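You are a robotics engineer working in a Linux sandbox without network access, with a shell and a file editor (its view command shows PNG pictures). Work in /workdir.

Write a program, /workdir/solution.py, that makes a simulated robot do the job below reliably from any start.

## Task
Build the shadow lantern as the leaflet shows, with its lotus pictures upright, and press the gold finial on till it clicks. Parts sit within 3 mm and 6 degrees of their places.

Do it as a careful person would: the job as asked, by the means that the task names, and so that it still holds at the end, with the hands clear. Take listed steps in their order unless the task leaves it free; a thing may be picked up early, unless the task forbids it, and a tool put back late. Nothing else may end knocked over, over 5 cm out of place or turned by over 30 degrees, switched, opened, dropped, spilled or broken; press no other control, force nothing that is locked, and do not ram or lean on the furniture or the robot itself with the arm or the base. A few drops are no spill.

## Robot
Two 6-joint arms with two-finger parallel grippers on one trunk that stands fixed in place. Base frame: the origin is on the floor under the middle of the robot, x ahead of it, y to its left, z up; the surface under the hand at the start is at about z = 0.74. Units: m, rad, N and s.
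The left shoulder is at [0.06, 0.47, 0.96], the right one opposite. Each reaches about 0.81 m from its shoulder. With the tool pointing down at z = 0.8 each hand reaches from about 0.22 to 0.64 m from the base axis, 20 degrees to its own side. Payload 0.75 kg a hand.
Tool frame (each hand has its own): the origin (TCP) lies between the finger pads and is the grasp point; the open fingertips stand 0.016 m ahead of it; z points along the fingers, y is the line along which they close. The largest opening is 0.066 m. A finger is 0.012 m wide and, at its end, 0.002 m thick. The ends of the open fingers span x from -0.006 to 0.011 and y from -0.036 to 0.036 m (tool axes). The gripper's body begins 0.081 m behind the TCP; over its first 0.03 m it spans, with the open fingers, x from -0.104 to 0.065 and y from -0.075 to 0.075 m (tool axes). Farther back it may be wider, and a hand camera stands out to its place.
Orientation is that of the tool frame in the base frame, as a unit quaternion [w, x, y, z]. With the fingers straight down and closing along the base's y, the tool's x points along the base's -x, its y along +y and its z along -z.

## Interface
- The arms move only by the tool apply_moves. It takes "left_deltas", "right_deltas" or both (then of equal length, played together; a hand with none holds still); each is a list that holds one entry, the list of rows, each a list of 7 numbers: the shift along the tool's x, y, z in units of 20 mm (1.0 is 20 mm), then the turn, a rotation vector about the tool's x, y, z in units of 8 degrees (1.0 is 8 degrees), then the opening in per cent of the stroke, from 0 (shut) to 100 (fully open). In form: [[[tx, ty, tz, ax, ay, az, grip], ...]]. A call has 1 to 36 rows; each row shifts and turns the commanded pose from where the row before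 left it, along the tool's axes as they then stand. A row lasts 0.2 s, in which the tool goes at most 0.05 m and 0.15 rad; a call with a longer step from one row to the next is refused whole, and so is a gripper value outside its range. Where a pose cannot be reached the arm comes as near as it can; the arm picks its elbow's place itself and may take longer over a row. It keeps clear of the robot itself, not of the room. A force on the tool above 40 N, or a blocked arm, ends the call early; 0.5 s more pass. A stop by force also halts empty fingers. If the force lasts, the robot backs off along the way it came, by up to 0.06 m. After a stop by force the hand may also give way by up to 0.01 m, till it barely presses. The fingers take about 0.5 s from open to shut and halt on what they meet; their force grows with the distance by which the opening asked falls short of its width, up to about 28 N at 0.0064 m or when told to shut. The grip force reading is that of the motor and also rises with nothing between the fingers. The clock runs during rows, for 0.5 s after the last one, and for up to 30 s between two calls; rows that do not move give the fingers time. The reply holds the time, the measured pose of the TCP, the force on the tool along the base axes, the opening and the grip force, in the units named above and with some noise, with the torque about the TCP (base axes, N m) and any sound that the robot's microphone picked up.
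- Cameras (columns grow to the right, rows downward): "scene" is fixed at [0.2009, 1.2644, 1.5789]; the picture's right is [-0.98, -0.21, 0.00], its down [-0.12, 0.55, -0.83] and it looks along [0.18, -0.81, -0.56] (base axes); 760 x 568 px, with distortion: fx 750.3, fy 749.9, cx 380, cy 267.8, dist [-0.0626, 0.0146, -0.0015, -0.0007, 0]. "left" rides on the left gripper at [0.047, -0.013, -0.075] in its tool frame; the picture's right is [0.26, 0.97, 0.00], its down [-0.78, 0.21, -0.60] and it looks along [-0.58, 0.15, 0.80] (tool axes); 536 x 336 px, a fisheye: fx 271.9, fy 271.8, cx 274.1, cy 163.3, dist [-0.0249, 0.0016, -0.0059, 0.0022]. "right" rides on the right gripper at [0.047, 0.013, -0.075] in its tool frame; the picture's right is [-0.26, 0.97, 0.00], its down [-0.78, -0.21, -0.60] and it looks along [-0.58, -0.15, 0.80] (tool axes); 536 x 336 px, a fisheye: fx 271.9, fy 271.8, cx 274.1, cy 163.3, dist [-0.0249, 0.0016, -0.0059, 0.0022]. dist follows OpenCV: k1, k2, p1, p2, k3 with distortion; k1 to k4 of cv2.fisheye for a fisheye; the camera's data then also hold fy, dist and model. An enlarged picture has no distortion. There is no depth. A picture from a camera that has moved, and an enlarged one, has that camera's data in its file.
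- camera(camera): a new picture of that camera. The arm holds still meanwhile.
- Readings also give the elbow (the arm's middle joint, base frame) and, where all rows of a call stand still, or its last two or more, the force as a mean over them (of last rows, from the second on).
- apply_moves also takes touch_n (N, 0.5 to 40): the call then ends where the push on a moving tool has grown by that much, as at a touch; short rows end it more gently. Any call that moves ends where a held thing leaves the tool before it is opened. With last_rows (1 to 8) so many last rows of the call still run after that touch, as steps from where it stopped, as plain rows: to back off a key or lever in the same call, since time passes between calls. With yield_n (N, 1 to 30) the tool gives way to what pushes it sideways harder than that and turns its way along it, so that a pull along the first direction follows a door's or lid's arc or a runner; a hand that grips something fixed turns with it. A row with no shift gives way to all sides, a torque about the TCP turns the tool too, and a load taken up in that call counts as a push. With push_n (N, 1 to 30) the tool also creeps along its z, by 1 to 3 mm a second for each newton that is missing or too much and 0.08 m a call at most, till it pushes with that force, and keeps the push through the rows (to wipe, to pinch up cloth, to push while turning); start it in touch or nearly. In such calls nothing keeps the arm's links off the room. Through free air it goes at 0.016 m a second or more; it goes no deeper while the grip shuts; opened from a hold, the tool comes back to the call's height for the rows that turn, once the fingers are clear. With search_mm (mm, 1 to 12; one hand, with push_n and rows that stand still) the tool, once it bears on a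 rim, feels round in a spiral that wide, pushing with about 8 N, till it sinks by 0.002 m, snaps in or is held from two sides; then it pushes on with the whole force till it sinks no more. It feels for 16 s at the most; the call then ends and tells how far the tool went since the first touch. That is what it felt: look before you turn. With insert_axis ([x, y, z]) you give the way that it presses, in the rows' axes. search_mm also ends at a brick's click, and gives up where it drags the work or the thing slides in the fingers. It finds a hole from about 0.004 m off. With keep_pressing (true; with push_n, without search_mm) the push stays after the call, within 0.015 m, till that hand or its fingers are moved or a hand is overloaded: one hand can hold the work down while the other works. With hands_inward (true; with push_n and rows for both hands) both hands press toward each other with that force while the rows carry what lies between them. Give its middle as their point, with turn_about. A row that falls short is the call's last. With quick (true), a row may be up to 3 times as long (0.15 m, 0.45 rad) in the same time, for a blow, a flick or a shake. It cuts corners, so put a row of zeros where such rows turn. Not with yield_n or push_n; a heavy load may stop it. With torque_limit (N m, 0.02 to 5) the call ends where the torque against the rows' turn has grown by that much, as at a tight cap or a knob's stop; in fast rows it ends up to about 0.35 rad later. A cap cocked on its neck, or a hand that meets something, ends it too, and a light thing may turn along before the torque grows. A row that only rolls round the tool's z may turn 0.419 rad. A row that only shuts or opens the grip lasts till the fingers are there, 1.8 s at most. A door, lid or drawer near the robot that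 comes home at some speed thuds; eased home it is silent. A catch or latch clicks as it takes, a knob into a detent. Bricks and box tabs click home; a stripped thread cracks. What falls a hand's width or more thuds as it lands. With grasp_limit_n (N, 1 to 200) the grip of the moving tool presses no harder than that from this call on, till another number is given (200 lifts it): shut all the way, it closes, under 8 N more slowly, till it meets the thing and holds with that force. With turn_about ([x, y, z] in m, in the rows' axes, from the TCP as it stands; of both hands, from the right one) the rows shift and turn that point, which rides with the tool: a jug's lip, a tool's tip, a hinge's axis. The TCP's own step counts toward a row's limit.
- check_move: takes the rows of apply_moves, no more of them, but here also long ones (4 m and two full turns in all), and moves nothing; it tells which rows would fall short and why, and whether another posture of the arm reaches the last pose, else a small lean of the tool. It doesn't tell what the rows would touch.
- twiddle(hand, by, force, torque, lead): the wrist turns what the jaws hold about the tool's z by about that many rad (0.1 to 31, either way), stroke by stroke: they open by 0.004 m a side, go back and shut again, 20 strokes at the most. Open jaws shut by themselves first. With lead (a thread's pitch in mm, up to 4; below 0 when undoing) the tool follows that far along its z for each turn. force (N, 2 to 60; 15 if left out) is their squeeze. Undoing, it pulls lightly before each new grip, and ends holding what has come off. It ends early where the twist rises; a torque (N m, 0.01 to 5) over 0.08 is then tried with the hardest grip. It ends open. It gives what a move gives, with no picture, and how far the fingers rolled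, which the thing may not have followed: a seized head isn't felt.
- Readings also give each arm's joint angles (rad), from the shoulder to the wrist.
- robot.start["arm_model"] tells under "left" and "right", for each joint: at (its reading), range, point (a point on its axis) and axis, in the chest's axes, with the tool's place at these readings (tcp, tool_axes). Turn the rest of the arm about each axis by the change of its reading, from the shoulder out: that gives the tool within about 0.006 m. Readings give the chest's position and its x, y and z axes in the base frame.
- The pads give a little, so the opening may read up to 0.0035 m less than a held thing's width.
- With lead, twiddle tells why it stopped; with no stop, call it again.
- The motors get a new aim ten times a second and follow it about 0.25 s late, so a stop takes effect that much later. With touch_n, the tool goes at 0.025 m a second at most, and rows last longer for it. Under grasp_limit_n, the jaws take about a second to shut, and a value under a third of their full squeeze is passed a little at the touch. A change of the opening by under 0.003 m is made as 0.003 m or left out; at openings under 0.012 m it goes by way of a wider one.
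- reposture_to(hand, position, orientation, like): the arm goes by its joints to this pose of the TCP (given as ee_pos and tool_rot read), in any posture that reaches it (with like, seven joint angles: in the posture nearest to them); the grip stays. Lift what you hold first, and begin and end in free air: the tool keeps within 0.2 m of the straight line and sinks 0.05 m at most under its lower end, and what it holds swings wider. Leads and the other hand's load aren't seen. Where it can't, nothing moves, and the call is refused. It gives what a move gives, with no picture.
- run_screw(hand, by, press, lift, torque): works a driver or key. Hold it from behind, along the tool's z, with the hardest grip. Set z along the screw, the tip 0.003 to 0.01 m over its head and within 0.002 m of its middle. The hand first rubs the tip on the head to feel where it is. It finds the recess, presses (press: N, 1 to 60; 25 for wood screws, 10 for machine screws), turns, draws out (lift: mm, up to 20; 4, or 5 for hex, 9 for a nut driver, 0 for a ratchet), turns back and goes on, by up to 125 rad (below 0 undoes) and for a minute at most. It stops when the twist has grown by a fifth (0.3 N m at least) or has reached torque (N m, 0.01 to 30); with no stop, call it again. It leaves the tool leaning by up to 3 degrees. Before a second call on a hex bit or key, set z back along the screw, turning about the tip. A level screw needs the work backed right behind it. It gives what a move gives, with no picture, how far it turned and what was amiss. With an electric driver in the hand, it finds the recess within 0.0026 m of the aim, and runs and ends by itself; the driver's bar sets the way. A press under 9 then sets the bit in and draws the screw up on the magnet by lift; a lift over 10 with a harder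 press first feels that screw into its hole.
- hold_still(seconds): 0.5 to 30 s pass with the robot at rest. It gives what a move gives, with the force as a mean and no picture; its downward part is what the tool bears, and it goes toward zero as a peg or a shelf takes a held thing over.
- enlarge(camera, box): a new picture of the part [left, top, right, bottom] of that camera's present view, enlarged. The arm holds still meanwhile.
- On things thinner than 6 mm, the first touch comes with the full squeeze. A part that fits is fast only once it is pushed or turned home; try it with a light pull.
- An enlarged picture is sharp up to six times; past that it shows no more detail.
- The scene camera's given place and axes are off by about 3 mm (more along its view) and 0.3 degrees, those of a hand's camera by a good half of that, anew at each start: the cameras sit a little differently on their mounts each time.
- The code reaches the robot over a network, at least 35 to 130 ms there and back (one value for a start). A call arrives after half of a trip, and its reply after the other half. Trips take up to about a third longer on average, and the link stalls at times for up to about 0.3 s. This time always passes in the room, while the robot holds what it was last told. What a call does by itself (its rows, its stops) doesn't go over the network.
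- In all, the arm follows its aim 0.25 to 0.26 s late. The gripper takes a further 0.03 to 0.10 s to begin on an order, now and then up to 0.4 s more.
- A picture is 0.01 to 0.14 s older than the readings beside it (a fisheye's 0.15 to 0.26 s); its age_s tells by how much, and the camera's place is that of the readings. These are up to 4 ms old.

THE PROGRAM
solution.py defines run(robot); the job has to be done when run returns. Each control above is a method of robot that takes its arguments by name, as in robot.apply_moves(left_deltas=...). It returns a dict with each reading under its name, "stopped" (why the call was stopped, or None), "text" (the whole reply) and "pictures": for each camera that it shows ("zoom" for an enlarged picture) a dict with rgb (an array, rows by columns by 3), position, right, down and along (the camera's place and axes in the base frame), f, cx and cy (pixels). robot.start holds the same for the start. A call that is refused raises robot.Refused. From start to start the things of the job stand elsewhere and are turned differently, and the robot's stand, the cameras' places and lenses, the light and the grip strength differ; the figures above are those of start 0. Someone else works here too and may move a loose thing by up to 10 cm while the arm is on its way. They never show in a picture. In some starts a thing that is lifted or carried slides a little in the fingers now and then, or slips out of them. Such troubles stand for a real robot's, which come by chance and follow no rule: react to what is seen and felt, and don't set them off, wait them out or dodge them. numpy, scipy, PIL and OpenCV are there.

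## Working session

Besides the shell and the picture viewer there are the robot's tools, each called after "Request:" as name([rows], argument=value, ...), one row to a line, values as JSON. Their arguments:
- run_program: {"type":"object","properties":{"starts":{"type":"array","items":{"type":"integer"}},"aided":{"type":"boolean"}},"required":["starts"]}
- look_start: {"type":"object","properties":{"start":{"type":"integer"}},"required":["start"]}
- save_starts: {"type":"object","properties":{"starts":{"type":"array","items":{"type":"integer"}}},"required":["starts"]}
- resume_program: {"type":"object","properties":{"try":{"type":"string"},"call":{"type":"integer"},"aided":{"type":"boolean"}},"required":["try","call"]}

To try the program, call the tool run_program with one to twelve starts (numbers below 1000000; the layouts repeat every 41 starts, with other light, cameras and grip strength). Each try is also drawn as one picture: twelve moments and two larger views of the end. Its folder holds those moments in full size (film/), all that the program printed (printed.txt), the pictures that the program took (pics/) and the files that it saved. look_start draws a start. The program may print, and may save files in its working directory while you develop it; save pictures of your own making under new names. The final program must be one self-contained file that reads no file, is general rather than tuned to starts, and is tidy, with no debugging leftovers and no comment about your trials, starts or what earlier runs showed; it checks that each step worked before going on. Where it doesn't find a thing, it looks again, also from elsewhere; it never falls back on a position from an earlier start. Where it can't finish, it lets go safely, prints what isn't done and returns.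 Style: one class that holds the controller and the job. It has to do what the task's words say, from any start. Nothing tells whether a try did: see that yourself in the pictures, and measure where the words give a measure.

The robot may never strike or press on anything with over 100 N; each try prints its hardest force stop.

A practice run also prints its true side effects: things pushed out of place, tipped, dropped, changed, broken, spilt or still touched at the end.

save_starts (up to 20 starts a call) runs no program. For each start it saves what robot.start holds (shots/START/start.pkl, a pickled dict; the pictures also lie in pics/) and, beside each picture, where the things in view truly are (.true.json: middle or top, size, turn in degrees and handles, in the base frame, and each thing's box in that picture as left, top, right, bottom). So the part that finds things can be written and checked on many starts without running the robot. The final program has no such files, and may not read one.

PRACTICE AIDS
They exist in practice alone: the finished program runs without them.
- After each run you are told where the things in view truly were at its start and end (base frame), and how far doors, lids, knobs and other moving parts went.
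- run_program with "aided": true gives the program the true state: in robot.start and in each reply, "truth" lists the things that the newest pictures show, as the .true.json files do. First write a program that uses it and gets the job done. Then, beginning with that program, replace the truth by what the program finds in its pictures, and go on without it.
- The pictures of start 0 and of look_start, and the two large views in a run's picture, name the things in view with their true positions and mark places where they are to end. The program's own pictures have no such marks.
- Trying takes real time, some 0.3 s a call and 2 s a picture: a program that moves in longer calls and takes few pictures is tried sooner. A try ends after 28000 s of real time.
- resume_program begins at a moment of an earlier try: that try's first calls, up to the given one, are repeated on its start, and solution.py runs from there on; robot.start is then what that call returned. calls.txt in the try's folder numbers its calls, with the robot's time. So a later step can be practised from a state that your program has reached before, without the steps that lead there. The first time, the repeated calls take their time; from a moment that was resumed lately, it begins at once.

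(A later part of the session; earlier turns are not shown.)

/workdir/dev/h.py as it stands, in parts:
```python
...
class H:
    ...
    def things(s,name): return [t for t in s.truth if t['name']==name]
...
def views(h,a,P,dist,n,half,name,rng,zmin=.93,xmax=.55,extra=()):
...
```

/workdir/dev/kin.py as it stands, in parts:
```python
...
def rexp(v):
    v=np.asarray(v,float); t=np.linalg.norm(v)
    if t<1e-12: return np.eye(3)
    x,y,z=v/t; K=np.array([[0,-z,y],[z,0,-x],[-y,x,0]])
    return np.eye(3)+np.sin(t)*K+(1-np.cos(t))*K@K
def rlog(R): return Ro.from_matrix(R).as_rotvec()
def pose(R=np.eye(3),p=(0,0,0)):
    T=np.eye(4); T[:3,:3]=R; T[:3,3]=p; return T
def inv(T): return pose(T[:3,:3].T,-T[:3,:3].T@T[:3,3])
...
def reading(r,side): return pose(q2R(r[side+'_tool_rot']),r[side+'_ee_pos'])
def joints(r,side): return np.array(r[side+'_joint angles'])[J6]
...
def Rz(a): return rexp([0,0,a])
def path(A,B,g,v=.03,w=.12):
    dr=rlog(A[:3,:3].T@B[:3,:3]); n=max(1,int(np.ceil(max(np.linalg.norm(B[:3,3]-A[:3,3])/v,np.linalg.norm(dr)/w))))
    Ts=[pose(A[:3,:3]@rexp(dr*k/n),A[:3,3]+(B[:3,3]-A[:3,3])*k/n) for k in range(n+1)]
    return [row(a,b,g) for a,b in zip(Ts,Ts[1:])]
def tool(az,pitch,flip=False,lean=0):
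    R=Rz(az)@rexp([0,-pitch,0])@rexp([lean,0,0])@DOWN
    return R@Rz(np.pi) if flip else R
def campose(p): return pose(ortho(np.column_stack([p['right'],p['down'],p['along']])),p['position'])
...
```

```bash
cd /workdir; python3 - <<'E'
import pickle,numpy as np,sys
sys.path.insert(0,'dev')
from kin import *
np.set_printoptions(precision=4,suppress=True,linewidth=200)
T=pickle.load(open('tmp/truths.pkl','rb'))
for nm,b in(('lantern post','lantern post board'),('lotus panel','lantern panel board')):
    L=[]
    for k in T:
        B=[t for t in T[k] if t['name']==b]; P=[t for t in T[k] if t['name']==nm]
        if not B or len(P)<4: continue
        B=B[0]; R=Rz(np.radians(B['yaw'])); l=np.array([R.T@(np.array(p['centre'])-B['centre']) for p in P])*1e3
        L.append(l[np.lexsort((np.round(l[:,0]/20),np.round(l[:,1]/40)))][:,:2].ravel())
    print(nm,np.median(L,0),np.std(L,0))
L=[]
for k in T:
    b=[t for t in T[k] if t['name']=='lantern base'][0]
    for t in T[k]:
        if 'leaflet' in t['name']: print(k,t['name'],t['centre'],t['size'],t['yaw'],np.array(t['centre'])-b['centre'])
for k in(0,1,5,9):
    st=pickle.load(open(f'shots/{k}/start.pkl','rb'))
    for a in('left','right'):
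        p=st['pictures'][a]; m=inv(reading(st,a))@campose(p); print(k,a,m[:3].ravel(),p['f'],p['cx'],p['cy'],p['rgb'].shape)
print(st.keys())
E
cat tmp/g.py | head -30
```

```text
lantern post [-89.927  104.9664 -30.0176 104.9585  30.0567 105.0407  89.8799 104.8733] [0.6478 0.6876 0.7271 0.3712 0.6489 0.4728 0.6753 0.5506]
lotus panel [-66.      43.      66.1251  43.1629 -66.     113.      66.     113.    ] [0.4162 0.4354 0.4312 0.4672 0.7173 0.474  0.7496 0.446 ]
5 shadow lantern leaflet [0.655, 0.152, 0.873] [0.42, 0.193, 0.265] -89.0 [0.27  0.033 0.074]
7 cake box leaflet [0.38, -0.851, 0.873] [0.42, 0.193, 0.265] 0.0 [-0.082 -0.851  0.074]
22 shadow lantern leaflet [0.661, 0.129, 0.873] [0.42, 0.193, 0.265] -81.0 [ 0.251 -0.017  0.074]
25 shadow lantern leaflet [0.648, 0.123, 0.873] [0.42, 0.193, 0.265] -95.0 [0.276 0.002 0.074]
28 cake box leaflet [0.38, -0.801, 0.873] [0.42, 0.193, 0.265] 0.0 [-0.095 -0.843  0.074]
0 left [ 0.2577 -0.7749 -0.5771  0.0475  0.9662  0.2063  0.1545 -0.0122 -0.0006 -0.5975  0.8019 -0.0745] 271.9 274.1 163.3 (336, 536, 3)
0 right [-0.2551 -0.7763 -0.5765  0.0471  0.9669 -0.205  -0.1518  0.012  -0.0004 -0.5961  0.8029 -0.0752] 271.9 274.1 163.3 (336, 536, 3)
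1 left [ 0.254  -0.7768 -0.5763  0.0466  0.9672  0.2038  0.1516 -0.0119 -0.0003 -0.5959  0.8031 -0.0747] 271.9 274.1 163.3 (336, 536, 3)
1 right [-0.2578 -0.7742 -0.5781  0.0476  0.9662 -0.2069 -0.1537  0.0125 -0.0006 -0.5982  0.8014 -0.0749] 271.9 274.1 163.3 (336, 536, 3)
5 left [ 0.2572 -0.7766 -0.5752  0.0464  0.9664  0.2066  0.1531 -0.0125 -0.0001 -0.5952  0.8036 -0.0748] 271.9 274.1 163.3 (336, 536, 3)
5 right [-0.2575 -0.7768 -0.5747  0.0475  0.9663 -0.2071 -0.153   0.0129 -0.0002 -0.5947  0.8039 -0.0755] 271.9 274.1 163.3 (336, 536, 3)
9 left [ 0.2543 -0.7767 -0.5763  0.0464  0.9671  0.2035  0.1524 -0.013  -0.0011 -0.5961  0.8029 -0.0747] 271.9 274.1 163.3 (336, 536, 3)
9 right [-0.2552 -0.7767 -0.5758  0.047   0.9669 -0.2046 -0.1526  0.0131  0.0007 -0.5957  0.8032 -0.0752] 271.9 274.1 163.3 (336, 536, 3)
dict_keys(['stopped', 'text', 'clock', 'left_ee_pos', 'left_tool_rot', 'left_contact_force', 'left_moment', 'left_width', 'left_grip_force', 'left_joint angles', 'left_elbow', 'right_ee_pos', 'right_tool_rot', 'right_contact_force', 'right_moment', 'right_width', 'right_grip_force', 'right_joint angles', 'right_elbow', 'chest position', 'chest axes', 'pictures', 'arm_model'])
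import sys; sys.path.insert(0,'dev'); sys.path.insert(0,'tmp')
from e import *
Z={z['name']:z for z in PICS}
def plane(z,a,b):
    T=z['T']; r=[T[:3,:3]@[(u-z['cx'])/z['f'],(v-z['cy'])/z['f'],1] for u,v in(a,b)]; n=np.cross(*r); n/=np.linalg.norm(n); return n,n@T[:3,3],T[:3,3]
A=[plane(Z['board0'],(0,82),(535,63)),plane(Z['board1'],(0,178),(240,535))]
print(A)
print(np.linalg.solve([[n[0],n[2]] for n,_,_ in A],[d-n[1]*.45 for n,d,_ in A]))
ims=[]
for n in(1,9,16,26,22,29,5,12):
    p=pickle.load(open(f'shots/{n}/start.pkl','rb'))['pictures']['scene']; T=campose(p); im=p['rgb'][...,::-1].copy()
    for a,b in(((.2,-.62,.833),(.2,.62,.833)),((.2,.62,.833),(-.2,.62,.833)),((.2,-.62,.833),(-.2,-.62,.833))):
        for t in np.linspace(0,1,60):
            c=xf(inv(T),np.array(a)*(1-t)+np.array(b)*t); u,v=topix(p,*(c[:2]/c[2])); cv2.circle(im,(int(u),int(v)),1,(0,255,0),-1)
    ims.append(cv2.resize(im,None,fx=.6,fy=.6))
cv2.imwrite('tmp/m.png',np.vstack([np.hstack(ims[:4]),np.hstack(ims[4:])]))
def spin(ax,a): v=np.zeros(3); v[ax]=a; return pose(rexp(v))
sh=lambda *p:pose(p=p)
L=pickle.load(open('runs/008_start13/log.pkl','rb'))[1]; E=[]
for side,r,cmd,pic in L[1:]:
    if side=='scene': continue
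    s=-1 if side=='left' else 1; q=joints(r,side)
    T=sh(.06,-s*.47,.96)@spin(2,s*q[0])@spin(1,q[1])@sh(.06,0,.3)@spin(1,q[2])@spin(2,s*q[3])@sh(0,0,.3)@spin(1,q[4])@spin(2,s*q[5])@sh(0,0,.2)
    D=inv(T)@reading(r,side); E.append(np.r_[D[:3,3],rlog(D[:3,:3])])
print(np.mean(E,0)*1e3,np.std(E,0)*1e3)
```

```bash
cd /workdir; python3 - <<'E'
import pickle,numpy as np,sys
sys.path.insert(0,'dev')
from kin import *
np.set_printoptions(precision=5,suppress=True,linewidth=200)
L=pickle.load(open('runs/008_start13/log.pkl','rb'))[1]
for s in('left','right'):
    M=np.array([inv(reading(r,side))@campose(pic if 'right' in pic and 'position' in pic else pic['pictures']['zoom']) for side,r,cmd,pic in L[1:] if side==s])
    m=M.mean(0); print(s,len(M),m,M.std(0)[:3].max(0)); print(np.degrees(np.arctan2(m[0,0],m[1,0])),np.degrees(np.arccos(m[2,2])))
print(L[1][1]['text'])
E
grep -rh "stopped" runs/*/log.txt | head; cat runs/019_start25/calls.txt | tail -5
```

```text
left 24 [[ 0.25479 -0.77533 -0.57788  0.04706]
 [ 0.96699  0.20446  0.15204 -0.01221]
 [ 0.00028 -0.59755  0.80183 -0.07463]
 [ 0.       0.       0.       1.     ]] [0.00128 0.0012  0.00125 0.00059]
14.761238323003576 36.694567057421665
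right 24 [[-0.2562  -0.77479 -0.57798  0.04764]
 [ 0.96662 -0.20489 -0.15381  0.01269]
 [ 0.00075 -0.5981   0.80142 -0.07533]
 [ 0.       0.       0.       1.     ]] [0.00088 0.00098 0.00091 0.00031]
-14.84447359425717 36.73385416535467
clock: 24.7
left_ee_pos: [0.3012, 0.0492, 0.9636]
left_tool_rot: [0.274, -0.033, 0.96, 0.045]
left_contact_force: [-1.1, 5.6, -1.2]
left_mean force: [-1.38, 5.82, -0.74]
left_moment: [0.04, 0.06, -0.06]
left_width: 0.066
left_grip_force: 0.0
left_joint angles: [1.269, 0.405, 0.0, 1.435, -0.583, 1.288, 1.499]
left_elbow: [0.111, 0.305, 1.2121]
right_ee_pos: [0.3284, -0.4484, 1.0478]
right_tool_rot: [-0.003, 0.0, 1.0, 0.007]
right_contact_force: [2.0, 0.6, 0.2]
right_mean force: [1.49, 0.78, 0.44]
right_moment: [0.0, 0.03, -0.04]
right_width: 0.066
right_grip_force: 0.1
right_joint angles: [0.07, -0.291, 0.0, 1.92, 0.014, 1.518, 0.07]
right_elbow: [0.0311, -0.472, 1.2639]
left joints allow a turn about the tool's z of: [4.538, -1.396]
chest position: [0.0001, 0.0001, 0.9599]
chest axes: [[1.0, 0.0, 0.0], [0.0, 1.0, 0.0], [0.0, 0.0, 1.0]]
108 242.2 s apply_moves
109 246.2 s apply_moves
110 246.3 s enlarge
111 251.2 s apply_moves
112 251.3 s enlarge
```

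```bash
cd /workdir; python3 - <<'E'
import pickle,numpy as np,sys
sys.path.insert(0,'dev')
from kin import *
np.set_printoptions(precision=2,suppress=True,linewidth=200)
L=pickle.load(open('runs/008_start13/log.pkl','rb'))[1]
def spin(ax,a): v=np.zeros(3); v[ax]=a; return pose(rexp(v))
sh=lambda *p:pose(p=p)
def fk(s,q): return sh(.06,-s*.47,.96)@spin(2,s*q[0])@spin(1,q[1])@sh(.06,0,.3)@spin(1,q[2])@spin(2,s*q[3])@sh(0,0,.3)@spin(1,q[4])@spin(2,s*q[5])@sh(0,0,.2)
err=lambda A,B: np.r_[A[:3,3]-B[:3,3],rlog(A[:3,:3]@B[:3,:3].T)]*1e3
for nm,s in(('left',-1),('right',1)):
    m=sh(.0472,s*.0125,-.075)@spin(2,np.pi/2+s*np.radians(14.8))@spin(0,-np.radians(36.7))
    print(m)
    A=[];B=[];C=[]
    for side,r,cmd,pic in L[1:]:
        if side!=nm: continue
        p=campose(pic if 'position' in pic else pic['pictures']['zoom']); F=fk(s,joints(r,side))
        A.append(err(reading(r,side),F)); B.append(err(p@inv(m),F)); C.append(err(reading(r,side),p@inv(m)))
    for n,X in(('read-fk',A),('pic-fk',B),('read-pic',C)): print(nm,n,np.mean(X,0),np.std(X,0))
    print(np.array(C)[:12])
E
```

```text
[[ 0.26 -0.78 -0.58  0.05]
 [ 0.97  0.2   0.15 -0.01]
 [ 0.   -0.6   0.8  -0.07]
 [ 0.    0.    0.    1.  ]]
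left read-fk [-0.28  0.29  0.38 -0.24 -0.41  0.85] [0.36 0.29 0.3  1.05 1.3  1.48]
left pic-fk [ 0.26  0.85 -0.03 -0.55 -1.79  0.3 ] [0.33 0.34 0.3  0.79 0.93 1.  ]
left read-pic [-0.54 -0.57  0.41  0.31  1.38  0.55] [0.17 0.18 0.16 1.06 1.11 0.94]
[[-0.57 -0.31  0.37  1.61 -0.45  1.49]
 [-0.68 -0.37  0.31  0.46  1.99  0.48]
 [-0.15 -0.47  0.4   0.68  0.61  0.99]
 [-0.48 -0.22  0.31  0.68  0.98 -1.68]
 [-0.52 -0.63  0.2  -1.1   1.26  0.58]
 [-0.54 -0.36  0.12 -0.37  0.14  1.82]
 [-0.38 -0.63  0.48 -1.78  1.96 -0.13]
 [-0.36 -0.34  0.23  0.93  1.46  0.35]
 [-0.43 -0.49  0.4   1.71  2.31  0.12]
 [-0.5  -0.68  0.36  0.47  1.26 -0.97]
 [-0.59 -0.82  0.33 -0.43  1.83 -0.72]
 [-0.76 -0.64  0.67  0.87  2.71  0.7 ]]
[[-0.26 -0.78 -0.58  0.05]
 [ 0.97 -0.2  -0.15  0.01]
 [ 0.   -0.6   0.8  -0.07]
 [ 0.    0.    0.    1.  ]]
right read-fk [-0.37 -0.39  0.22  0.16  0.07 -0.8 ] [0.35 0.31 0.47 1.15 1.03 1.22]
right pic-fk [-0.9  -0.67  0.27  0.01 -0.92 -2.01] [0.28 0.31 0.44 1.09 0.88 0.76]
right read-pic [ 0.53  0.28 -0.05  0.16  0.98  1.2 ] [0.23 0.15 0.14 0.72 0.8  0.96]
[[ 0.7   0.35 -0.37 -0.03  0.28  2.17]
 [ 0.67  0.13  0.09  0.18  2.6   1.  ]
 [ 0.99  0.25  0.06 -0.46 -0.65  1.47]
 [ 0.25  0.24 -0.25  0.61 -0.09  2.02]
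 [ 0.33  0.38 -0.2   0.5   0.61 -0.3 ]
 [ 0.46  0.08  0.21 -0.27  0.37  0.49]
 [ 0.55  0.23 -0.08  0.69  1.36  2.18]
 [ 0.19  0.62  0.14  0.33  1.63  0.13]
 [ 0.68  0.29  0.1  -0.64  0.81  0.04]
 [ 0.58  0.28 -0.06  0.04  1.3   1.66]
 [ 0.94  0.19 -0.03 -0.99  0.23  0.03]
 [ 0.4   0.26 -0.27 -0.4   1.75  1.68]]
```

```bash
mkdir -p /workdir/src; cd /workdir; cat > src/a_geometry.py <<'E'
"""Builds the shadow lantern with two arms, guided by the two hand cameras.

The arms are first calibrated on pictures of the lantern base and the table is surveyed. Each part is then
found by fitting a model to its edges, picked up, passed on where one grasp cannot do both ends of the trip,
lined up over its seat while the other hand watches, lowered, and checked.
"""
from functools import lru_cache
from itertools import product
from types import SimpleNamespace as Record

import cv2
import numpy as np
from scipy.optimize import least_squares
from scipy.sparse.csgraph import dijkstra
from scipy.spatial import ConvexHull
from scipy.spatial.transform import Rotation

MM = 0.001
DEGREE = np.pi / 180
X, Y, Z = range(3)
RED, WOOD, WHITE, GOLD, DARK, ANY = range(6)
TABLE = 0.74
STROKE = 0.066


# Poses: 4 x 4 matrices, singly or in batches.

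def shift(x=0.0, y=0.0, z=0.0):
    x, y, z = np.broadcast_arrays(x, y, z)
    pose = np.tile(np.eye(4), x.shape + (1, 1))
    pose[..., X, 3], pose[..., Y, 3], pose[..., Z, 3] = x, y, z
    return pose


def turn(axis, angle):
    i, j = (axis + 1) % 3, (axis + 2) % 3
    pose = np.tile(np.eye(4), np.shape(angle) + (1, 1))
    pose[..., i, i] = pose[..., j, j] = np.cos(angle)
    pose[..., j, i] = np.sin(angle)
    pose[..., i, j] = -np.sin(angle)
    return pose


def inverse(pose):
    result = pose.copy()
    result[..., :3, :3] = np.swapaxes(pose[..., :3, :3], -1, -2)
    result[..., :3, 3:] = -result[..., :3, :3] @ pose[..., :3, 3:]
    return result


def apply(pose, points):
    return points @ np.swapaxes(pose[..., :3, :3], -1, -2) + pose[..., None, :3, 3]


def nudged(pose, change):
    """The pose shifted by change[:3] and turned about its own origin by the rotation vector change[3:]."""
    result = pose.copy()
    result[:3, :3] = Rotation.from_rotvec(change[3:]).as_matrix() @ pose[:3, :3]
    result[:3, 3] += change[:3]
    return result


def difference(pose, other):
    """The change that nudges other onto pose."""
    rotation = Rotation.from_matrix(pose[..., :3, :3] @ np.swapaxes(other[..., :3, :3], -1, -2))
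    return np.concatenate([pose[..., :3, 3] - other[..., :3, 3], rotation.as_rotvec()], axis=-1)


def length(vectors):
    return np.linalg.norm(vectors, axis=-1)


def ramp(values, zero, one):
    return np.clip((values - zero) / (one - zero), 0, 1)


def disc(radius, step):
    """Level shifts on a grid, within a radius."""
    line = np.arange(-round(radius / step), round(radius / step) + 1) * step
    shifts = np.array(list(product(line, line, [0])))
    return shifts[length(shifts) <= radius + 1e-9]


# Shapes: unions of convex solids, given in millimetres.

def block(width, depth, bottom, top, x=0, y=0):
    return np.array(list(product((x - width / 2, x + width / 2), (y - depth / 2, y + depth / 2), (bottom, top))))


def circle(radius, z, x=0, y=0, sides=24):
    angles = (np.arange(sides) + 0.5) * 2 * np.pi / sides
    return np.column_stack([x + radius * np.cos(angles), y + radius * np.sin(angles), np.full(sides, z)])


def lathe(*profile, sides=24):
    return np.vstack([circle(radius, z, sides=sides) for radius, z in profile])


def square(*profile):
    return np.vstack([block(width, width, z, z)[::2] for width, z in profile])


def solid(corners, colour=None, spacing=6):
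    """A convex solid with its faces, its edges (matched in pictures if it has a colour) and points on them."""
    corners = np.asarray(corners, float) * MM
    hull = ConvexHull(corners)
    normals = hull.equations[:, :3]
    edges = np.array([[corners[face[k - 1]], corners[face[k - 2]], normals[i], normals[j], normals[i] + normals[j]]
                      for i, face in enumerate(hull.simplices) for k, j in enumerate(hull.neighbors[i])
                      if j > i and normals[i] @ normals[j] < 1 - 1e-6])
    points = np.vstack([np.linspace(a, b, int(length(b - a) / (spacing * MM)) + 2) for a, b in edges[:, :2]])
    points = points[np.unique(np.round(points / (2 * MM)), axis=0, return_index=True)[1]]
    return bounded(Record(planes=np.unique(hull.equations.round(6), axis=0), edges=edges, points=points,
                          corners=corners[hull.vertices], colour=colour))


def bounded(item):
    item.low, item.high = item.corners.min(0), item.corners.max(0)
    item.centre = (item.low + item.high) / 2
    item.radius = length(item.corners - item.centre).max()
    return item


def model(*solids, holes=()):
    """A shape made of solids; holes are the rims of the openings in its upper faces."""
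    seen = [item for item in solids if item.colour is not None]
    edges = [item.edges for item in seen] + [np.empty((0, 5, 3))]
    colours = [item.colour for item in seen for _ in item.edges]
    for rim in holes:
        ends = rim * MM, np.roll(rim, 1, axis=0) * MM
        up = np.tile([0, 0, 1], (len(rim), 1))
        edges.append(np.stack([*ends, up, up, ends[0].mean(0) - ends[0]], axis=1))
    rims = np.arange(sum(map(len, edges))) >= len(colours)
    colours = np.array(colours + [RED] * rims.sum(), int)
    return bounded(Record(solids=solids, edges=np.concatenate(edges), colours=colours, rims=rims,
                          corners=np.vstack([item.corners for item in solids])))


def body(name, shape, pose=np.eye(4), parent=None):
    return Record(name=name, shape=shape, pose=pose, parent=parent)


def world(node):
    return node.pose if node.parent is None else world(node.parent) @ node.pose


def rides_on(node, carrier):
    return node is carrier or (node.parent is not None and rides_on(node.parent, carrier))


def attach(node, parent):
    node.pose = world(node) if parent is None else inverse(world(parent)) @ world(node)
    node.parent = parent


CORNERS = [(55, 55), (55, -55), (-55, -55), (-55, 55)]
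BASE = model(solid(block(155.4, 155.4, 0, 7.5), DARK), solid(block(147.8, 147.8, 7.5, 27.3), RED),
             solid(lathe((2, 27.3), (2, 118), sides=4)),
             holes=[circle(15.8, 27.3, x) for x in (-27, 27)] + [circle(11.9, 27.3, *xy, 4) for xy in CORNERS])
LIGHT = model(solid(lathe((14, 0), (15, 1), (15, 32.5), (14, 33.5)), WHITE),
              solid(lathe((2.6, 33.5), (4.3, 38), (0.8, 47), sides=12), ANY))
DRUM = model(solid(lathe((29, 0), (29, 56)), WHITE))
POST = model(solid(square((13.3, 0), (16, 1.4), (16, 138.6), (13.3, 140)), RED),
             solid(lathe((3.65, 140), (3.65, 149), (1.2, 155), sides=12), WOOD))
PANEL = model(solid(block(100.6, 3.8, 0, 118), WOOD))
ROOF = model(solid(block(148, 148, 0, 6), RED), solid(square((92, 6), (26, 30)), RED),
             solid(lathe((11.5, 30), (11.5, 44)), RED),
             solid(lathe((3.6, 44), (3.6, 52), (2.6, 53), sides=12), WOOD),
             holes=[circle(4.8, 6, *xy, 12) for xy in CORNERS])
FINIAL = model(solid(lathe((8.5, 0), (8.5, 12), sides=16), GOLD),
               solid(lathe((8.5, 12), (11, 17), (10.5, 22), (7, 28), (2, 34), sides=16), GOLD))
POST_BOARD = model(solid(block(260, 300, 0, 10), WOOD), solid(block(215, 34, 10, 26, 0, 105), WOOD))
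PANEL_SLOTS = list(product((-66, 66), (41, 111)))
PANEL_BOARD = model(solid(block(260, 300, 0, 10), WOOD),
                    *[solid(block(80, 25, 10, 26, *xy), WOOD) for xy in PANEL_SLOTS])
LEAFLET = model(solid(np.vstack([block(420, 3, 0, 0, 0, -76), block(420, 3, 265, 265, 0, 76)]), WHITE),
                solid(np.vstack([block(400, 180, 0, 0, 0, 25), block(400, 1, 240, 240, 0, 70)])))
FURNITURE = [body("table", model(solid(block(2000, 3000, 600, TABLE / MM, 500), spacing=3000))),
             body("platform", model(solid(block(600, 1250, 600, 835, -130), spacing=3000))),
             body("next table", model(solid(block(1000, 600, 600, 1020, 650, -940), spacing=3000))),
             *[body("shoulder", model(solid(block(300, 180, 835, 1000, 0, y), spacing=30))) for y in (-470, 470)]]
UPPER_ARM = model(solid(block(130, 100, 0, 340, 25), spacing=25))
FOREARM = model(solid(block(80, 90, -40, 320), spacing=20))
PALM = [solid(block(64, 152, -108, -70, -6), spacing=8), solid(block(56, 60, -200, -108, -8), spacing=12),
        solid(block(75, 42, -136, -90, -75.5), spacing=10), solid(block(39, 50, -92, -78, 45.5), spacing=10)]


@lru_cache(maxsize=None)
def gripper(narrow, wide):
    """The hand, with the room that its fingers take at all openings from narrow to wide (whole millimetres)."""
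    sections = [(16, 0, 11, 0, 2), (0, -9, 15, 0, 10), (-42, -32, 32, 4, 28), (-70, -26, 26, 6, 28)]
    fingers = [solid([(x, side * y, z) for z, back, front, inner, outer in pair for x in (back, front)
                      for y in (narrow / 2 + inner, wide / 2 + outer)], spacing=5)
               for side in (-1, 1) for pair in zip(sections, sections[1:])]
    return model(*fingers, *PALM)


# Distances and lines of sight.

def outside(item, points):
    return np.maximum(item.low - points, points - item.high).max(-1)


def distance(item, points, reach):
    """For each row of points, how near it comes to a solid (negative inside), counted up to reach."""
    gaps = np.minimum(outside(item, points), reach)
    near = gaps < reach
    gaps[near] = np.maximum(gaps[near], (points[near] @ item.planes[:, :3].T + item.planes[:, 3]).max(1))
    return np.minimum(gaps.min(1), reach)


def clearance(shape, poses, bodies, reach=0.03):
    """For each pose of a shape, its distance from the nearest of the bodies, counted up to reach."""
    gaps = np.full(len(poses), reach)
    for other in bodies:
        local = inverse(world(other)) @ poses
        close = np.flatnonzero(outside(other.shape, apply(local, shape.centre)[:, 0]) < shape.radius + reach)
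        for own in shape.solids if len(close) else ():
            corners = apply(local[close], own.corners)
            low, high = corners.min(1), corners.max(1)
            for item in other.shape.solids:
                near = close[(np.maximum(item.low - high, low - item.high).max(1) < gaps[close]) & (gaps[close] > 0)]
                if len(near):
                    there = distance(item, apply(local[near], own.points), reach)
                    back = distance(own, apply(inverse(local[near]), item.points), reach)
                    gaps[near] = np.minimum(gaps[near], np.minimum(there, back))
    return gaps


def hidden(eye, points, bodies):
    """Which of the points the bodies hide from the eye."""
    covered = np.zeros(len(points), bool)
    for other in bodies:
        local = inverse(world(other))
        start = apply(local, eye)[0]
        rays = apply(local, points) - start
        squares = (rays * rays).sum(1)

        def passing(item):
            along = np.clip(rays @ (item.centre - start) / squares, 0, 1)
            return np.flatnonzero(~covered & (length(start + rays * along[:, None] - item.centre) < item.radius))

        for item in other.shape.solids if len(passing(other.shape)) else ():
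            near = passing(item)
            slopes = rays[near] @ item.planes[:, :3].T
            steps = -(item.planes @ np.append(start, 1) + 1e-4) / np.where(np.abs(slopes) < 1e-12, 1e-12, slopes)
            covered[near] = (np.where(slopes < 0, steps, 0).max(1, initial=0)
                             < np.where(slopes >= 0, steps, 1).min(1, initial=1))
    return covered


# Kinematics. Joint angles are signed so that both arms share them; the wrist is always bent the same way.

UPPER, CRANK, HAND = 0.3, 0.06, 0.2
CRANK_ANGLE = np.arctan2(CRANK, UPPER)
LOWEST = np.array([-2.2, -1.5, 0.62, -2.95, 0.3, -2.95])
HIGHEST = np.array([2.2, 1.14, 2.6, 2.95, 2.0, 2.95])
HOME = np.array([0, -0.6, 1.85, 0, 1.6, 0])
FRICTION = np.array([6, 14, 9, 4, 4, 9]) * 1e-3
SAG = np.array([0, 9, 4, 0, 0, 0]) * 1e-3


def links(arm, joints):
    """The poses of the upper arm, the forearm and the tool."""
    q = np.moveaxis(joints, -1, 0)
    upper = shift(*arm.shoulder) @ turn(Z, q[0]) @ turn(Y, q[1])
    fore = upper @ shift(CRANK, 0, UPPER) @ turn(Y, q[2]) @ turn(Z, q[3])
    return upper, fore, fore @ shift(z=UPPER) @ turn(Y, q[4]) @ turn(Z, q[5]) @ shift(z=HAND)


def forward(arm, joints):
    return links(arm, joints)[2]


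def solve(arm, tool):
    """The joint angles for a pose of the tool; out of reach, those of the stretched arm."""
    x, y, z = np.moveaxis(tool[..., :3, 3] - HAND * tool[..., :3, Z] - arm.shoulder, -1, 0)
    upper = np.hypot(CRANK, UPPER)
    bend = np.arccos(np.clip((x * x + y * y + z * z - upper ** 2 - UPPER ** 2) / (2 * upper * UPPER), -1, 1))
    waist = np.arctan2(y, x)
    lean = np.arctan2(np.hypot(x, y), z) - np.arctan2(UPPER * np.sin(bend), upper + UPPER * np.cos(bend))
    rest = turn(Y, -lean - bend) @ turn(Z, -waist) @ tool
    return np.stack([waist, lean - CRANK_ANGLE, bend + CRANK_ANGLE, np.arctan2(rest[..., Y, Z], rest[..., X, Z]),
                     np.arccos(np.clip(rest[..., Z, Z], -1, 1)), np.arctan2(rest[..., Z, Y], -rest[..., Z, X])], -1)


def strain(joints):
    """How awkward a posture is: infinite beyond the working range, growing towards its ends."""
    room = np.minimum(joints - LOWEST, HIGHEST - joints)
    cost = ramp(room, 0.35, 0) ** 2 @ [1, 1, 2, 1, 2, 1] + 0.15 * np.abs(joints[..., [3, 5]]).sum(-1)
    return np.where(room.min(-1) > 0, cost, np.inf)


def between(start, end, step=0.05):
    """Postures on the straight way from start to end, slow at both ends."""
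    count = int(np.abs(end - start).max() / step) + 2
    return start + (end - start) * (0.5 - 0.5 * np.cos(np.linspace(0, np.pi, count + 1)[1:, None]))
E
cat > src/b_vision.py <<'E'


# Vision: models are sought by their outlines and then fitted to the edges in the pictures.

def colour_maps(image):
    """How much each pixel looks like each of the colours."""
    hue, saturation, value = np.moveaxis(cv2.cvtColor(image, cv2.COLOR_RGB2HSV), -1, 0)
    hue = (hue + 90) % 360 - 90
    lit = ramp(value, 0.06, 0.14)
    warm = ramp(hue, 16, 26) * ramp(hue, 80, 65) * lit
    return [ramp(hue, -45, -30) * ramp(hue, 24, 14) * ramp(saturation, 0.18, 0.3) * lit,
            warm * ramp(saturation, 0.12, 0.22),
            ramp(saturation, 0.3, 0.18) * ramp(value, 0.25, 0.4),
            warm * ramp(saturation, 0.35, 0.55),
            ramp(value, 0.4, 0.25) * ramp(saturation * value, 0.12, 0.07),
            np.ones_like(value)]


def make_view(name, picture, pose, blockers):
    image = cv2.GaussianBlur(picture["rgb"].astype(np.float32) / 255, (0, 0), 0.7)
    return Record(name=name, pose=pose, parent=None, image=image, colours=colour_maps(image), blockers=blockers,
                  focal=picture["f"], centre=np.array([picture["cx"], picture["cy"]]))


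def project(view, points):
    """Pixels and depths of points."""
    local = (points - view.pose[:3, 3]) @ view.pose[:3, :3]
    depth = np.maximum(local[..., 2], MM)
    return view.focal * local[..., :2] / depth[..., None] + view.centre, depth


def in_picture(view, pixels):
    return np.all((pixels > 4) & (pixels < np.array(view.image.shape[1::-1]) - 5), axis=-1)


def read(image, pixels):
    pixels = pixels.astype(np.float32)
    return cv2.remap(image, pixels[..., 0], pixels[..., 1], cv2.INTER_LINEAR, borderMode=cv2.BORDER_REPLICATE)


def edge_points(view, thing, scene, count=200):
    """Points on the edges of a thing that the view should show, with their outward normals in the picture."""
    shape, pose = thing.shape, world(thing)
    eye = apply(inverse(pose), view.pose[:3, 3])[0]
    rays = eye - shape.edges[:, 0]
    facing = np.einsum("nkj,nj->nk", shape.edges[:, 2:4], rays / length(rays)[:, None])
    contour = (facing[:, 0] > 0) != (facing[:, 1] > 0)
    sharp = (shape.edges[:, 2] * shape.edges[:, 3]).sum(1) < 0.6
    drawn = np.flatnonzero(contour | ((facing.min(1) > 0.1) & (sharp | shape.rims)))
    ends = project(view, apply(pose, shape.edges[drawn, :2]))[0]
    spans = np.append(0, np.cumsum(np.minimum(length(ends[:, 0] - ends[:, 1]), 1500)))
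    step = np.clip(spans[-1] / count, 2.5, 2000 / count)
    places = np.interp(np.arange(step / 2, spans[-1], step), spans, np.arange(len(spans)))
    index = drawn[places.astype(int)]
    start, end, _, _, outward = np.moveaxis(shape.edges[index], 1, 0)
    local = start + (end - start) * (places % 1)[:, None]
    across = np.cross(local - eye, end - start)
    across *= (np.where((across * outward).sum(1) < 0, -1, 1) / (length(across) + 1e-12))[:, None]
    points = apply(pose, local)
    pixels, depths = project(view, points)
    normals = (across @ pose[:3, :3].T @ view.pose[:3, :3])[:, :2]
    seen = in_picture(view, pixels) & (depths > 0.02)
    seen[seen] = ~hidden(view.pose[:3, 3], points[seen], [thing, *scene, *view.blockers])
    beyond = apply(pose, eye + 2 * (local + across * MM - eye))[seen]
    outline = contour[index[seen]] & ~hidden(view.pose[:3, 3], beyond, [thing])
    return Record(view=view, thing=thing, local=local[seen], points=points[seen], pixels=pixels[seen],
                  scale=view.focal / depths[seen], normals=(normals / (length(normals)[:, None] + 1e-12))[seen],
                  colours=shape.colours[index[seen]], rims=shape.rims[index[seen]], outline=outline)


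def match(edges, reach):
    """Finds for each edge point the best edge in the picture within reach (in metres) along its normal."""
    view, normals = edges.view, edges.normals
    edges.reach = int(np.clip(reach * np.median(edges.scale), 3, 40))
    steps = np.arange(-edges.reach - 3, edges.reach + 4.0)
    lines = edges.pixels[:, None] + normals[:, None] * steps[:, None]
    sideways = normals[:, None, ::-1] * [1.5, -1.5]
    profiles = sum(read(view.image, lines + k * sideways) for k in (-1, 0, 1)) / 3
    contrast = length(profiles[:, 4:-2] - profiles[:, 2:-4])
    own_colour = np.choose(edges.colours[:, None], colour_maps(profiles))[:, 1:-5]
    quality = ramp(contrast / (0.15 + profiles[:, 3:-3].max(2)), 0, 0.15) * (0.1 + 0.9 * own_colour)
    quality[edges.rims[:, None] & (profiles[:, 5:-1].sum(2) > profiles[:, 1:-5].sum(2))] = 0
    peaks = (contrast[:, 1:-1] >= contrast[:, :-2]) & (contrast[:, 1:-1] > contrast[:, 2:])
    scores = quality[:, 1:-1] * peaks * np.exp(-(steps[4:-4] / edges.reach) ** 2)
    rows, best = np.arange(len(scores)), scores.argmax(1) + 1
    before, peak, after = (contrast[rows, best + k] for k in (-1, 0, 1))
    fine = np.clip(0.5 * (before - after) / np.minimum(before - 2 * peak + after, -1e-6), -0.5, 0.5)
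    edges.offsets = steps[best + 3] + fine
    edges.weights = quality[rows, best] * (scores.max(1) > 0) * (quality[rows, best] > 0.2)
    return edges


def matches(views, things, scene, reach):
    found = [edge_points(view, thing, scene) for view in views for thing in things]
    return [match(edges, reach) for edges in found if len(edges.points) > 2]


def fit(views, things, free, scene, reaches=(6 * MM, 3 * MM, 1.5 * MM, 0.8 * MM)):
    """Moves the free nodes, given with the spread of their six coordinates, till the things match the views."""
    nodes = [node for node, _ in free]
    starts = np.array([node.pose for node in nodes])
    prior = np.concatenate([spread for _, spread in free]) ** -2.0
    for reach in reaches:
        found = matches(views, things, scene, reach)
        for round_ in range(5):
            normal = np.diag(prior)
            pull = prior * difference(starts, np.array([node.pose for node in nodes])).ravel()
            for edges in found:
                view, points = edges.view, apply(world(edges.thing), edges.local)
                pixels, depths = project(view, points)
                misses = ((edges.pixels - pixels) * edges.normals).sum(1) + edges.offsets
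                outward = (edges.normals * (pixels - view.centre)).sum(1)
                slopes = np.column_stack([view.focal * edges.normals, -outward]) / depths[:, None]
                slopes = slopes @ view.pose[:3, :3].T
                jacobian = np.zeros((len(points), len(prior)))
                for k, node in enumerate(nodes):
                    sign = int(rides_on(edges.thing, node)) - int(view is node)
                    if sign:
                        axes = np.eye(3) if node.parent is None else world(node.parent)[:3, :3]
                        levers = np.cross(points - world(node)[:3, 3], slopes)
                        jacobian[:, 6 * k:6 * k + 6] = sign * np.hstack([slopes @ axes, levers @ axes])
                noise = max(0.6, 0.15 * MM * edges.scale.mean(), edges.reach / 3 * 0.7 ** round_)
                weights = 0.3 * edges.weights / (noise + misses ** 2 / noise) ** 2
                normal = normal + jacobian.T @ (jacobian * weights[:, None])
                pull = pull + jacobian.T @ (weights * misses)
            for node, change in zip(nodes, np.linalg.solve(normal, pull).reshape(-1, 6)):
                node.pose = nudged(node.pose, change)


def agreement(views, things, scene):
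    """The share of the things' outlines and rims that the views bear out."""
    hits = total = 0
    for edges in matches(views, things, scene, MM):
        telling = (edges.outline | edges.rims) & (edges.colours != ANY)
        close = np.abs(edges.offsets) < np.maximum(1, 0.4 * MM * edges.scale)
        hits += (ramp(edges.weights, 0.2, 0.5) * close)[telling].sum()
        total += telling.sum()
    return hits / max(total, 20)


def seek(views, things, scene, poses, shifts, margin):
    """Tries the first thing at all poses and shifts; returns for each pose its best contrast and shifted pose."""
    results = []
    for pose in poses:
        things[0].pose = pose
        contrast, total = np.zeros(len(shifts)), 10
        for view, thing in product(views, things):
            edges = edge_points(view, thing, scene, 80)
            for colour in set(edges.colours[edges.outline]) - {ANY}:
                use = edges.outline & (edges.colours == colour)
                pixels = project(view, edges.points[use, None] + shifts)[0]
                step = (edges.normals * np.maximum(margin * edges.scale, 2)[:, None])[use, None]
                change = read(view.colours[colour], pixels - step) - read(view.colours[colour], pixels + step)
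                contrast += (change * in_picture(view, pixels)).sum(0)
                total += use.sum()
        results.append((contrast.max() / total, shift(*shifts[contrast.argmax()]) @ pose))
    return sorted(results, key=lambda result: -result[0])


def patches(views, colour, height, size, scene, count):
    """The places above the table where the views agree on a patch of this colour and size that is not yet known."""
    cell = 0.004
    places = np.stack(np.meshgrid(np.arange(0.17, 0.9, cell), np.arange(-0.58, 0.7, cell), TABLE + height), -1)[:, :, 0]
    votes, voters = np.zeros((2, *places.shape[:2]), np.float32)
    for view in views:
        unknown = np.ones(view.image.shape[:2], np.float32)
        for thing in [*scene, *view.blockers]:
            for item in thing.shape.solids:
                pixels, depths = project(view, apply(world(thing), item.corners))
                if depths.min() > 0.01:
                    cv2.fillConvexPoly(unknown, cv2.convexHull(pixels.round().astype(np.int32)), 0)
        pixels = project(view, places)[0]
        valid = read(cv2.erode(unknown, np.ones((5, 5))), pixels) * in_picture(view, pixels)
        votes += valid * read(view.colours[colour], pixels)
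        voters += valid
    cells = round(size / cell) | 1
    scores = cv2.blur(votes / (voters + 0.5), (cells, cells))
    found = []
    while len(found) < count and scores.max() > 0.2:
        found.append(places[np.unravel_index(scores.argmax(), scores.shape)])
        scores[length(places - found[-1]) < max(size, 0.03)] = 0
    return found
E
```

```text
(no output)
```

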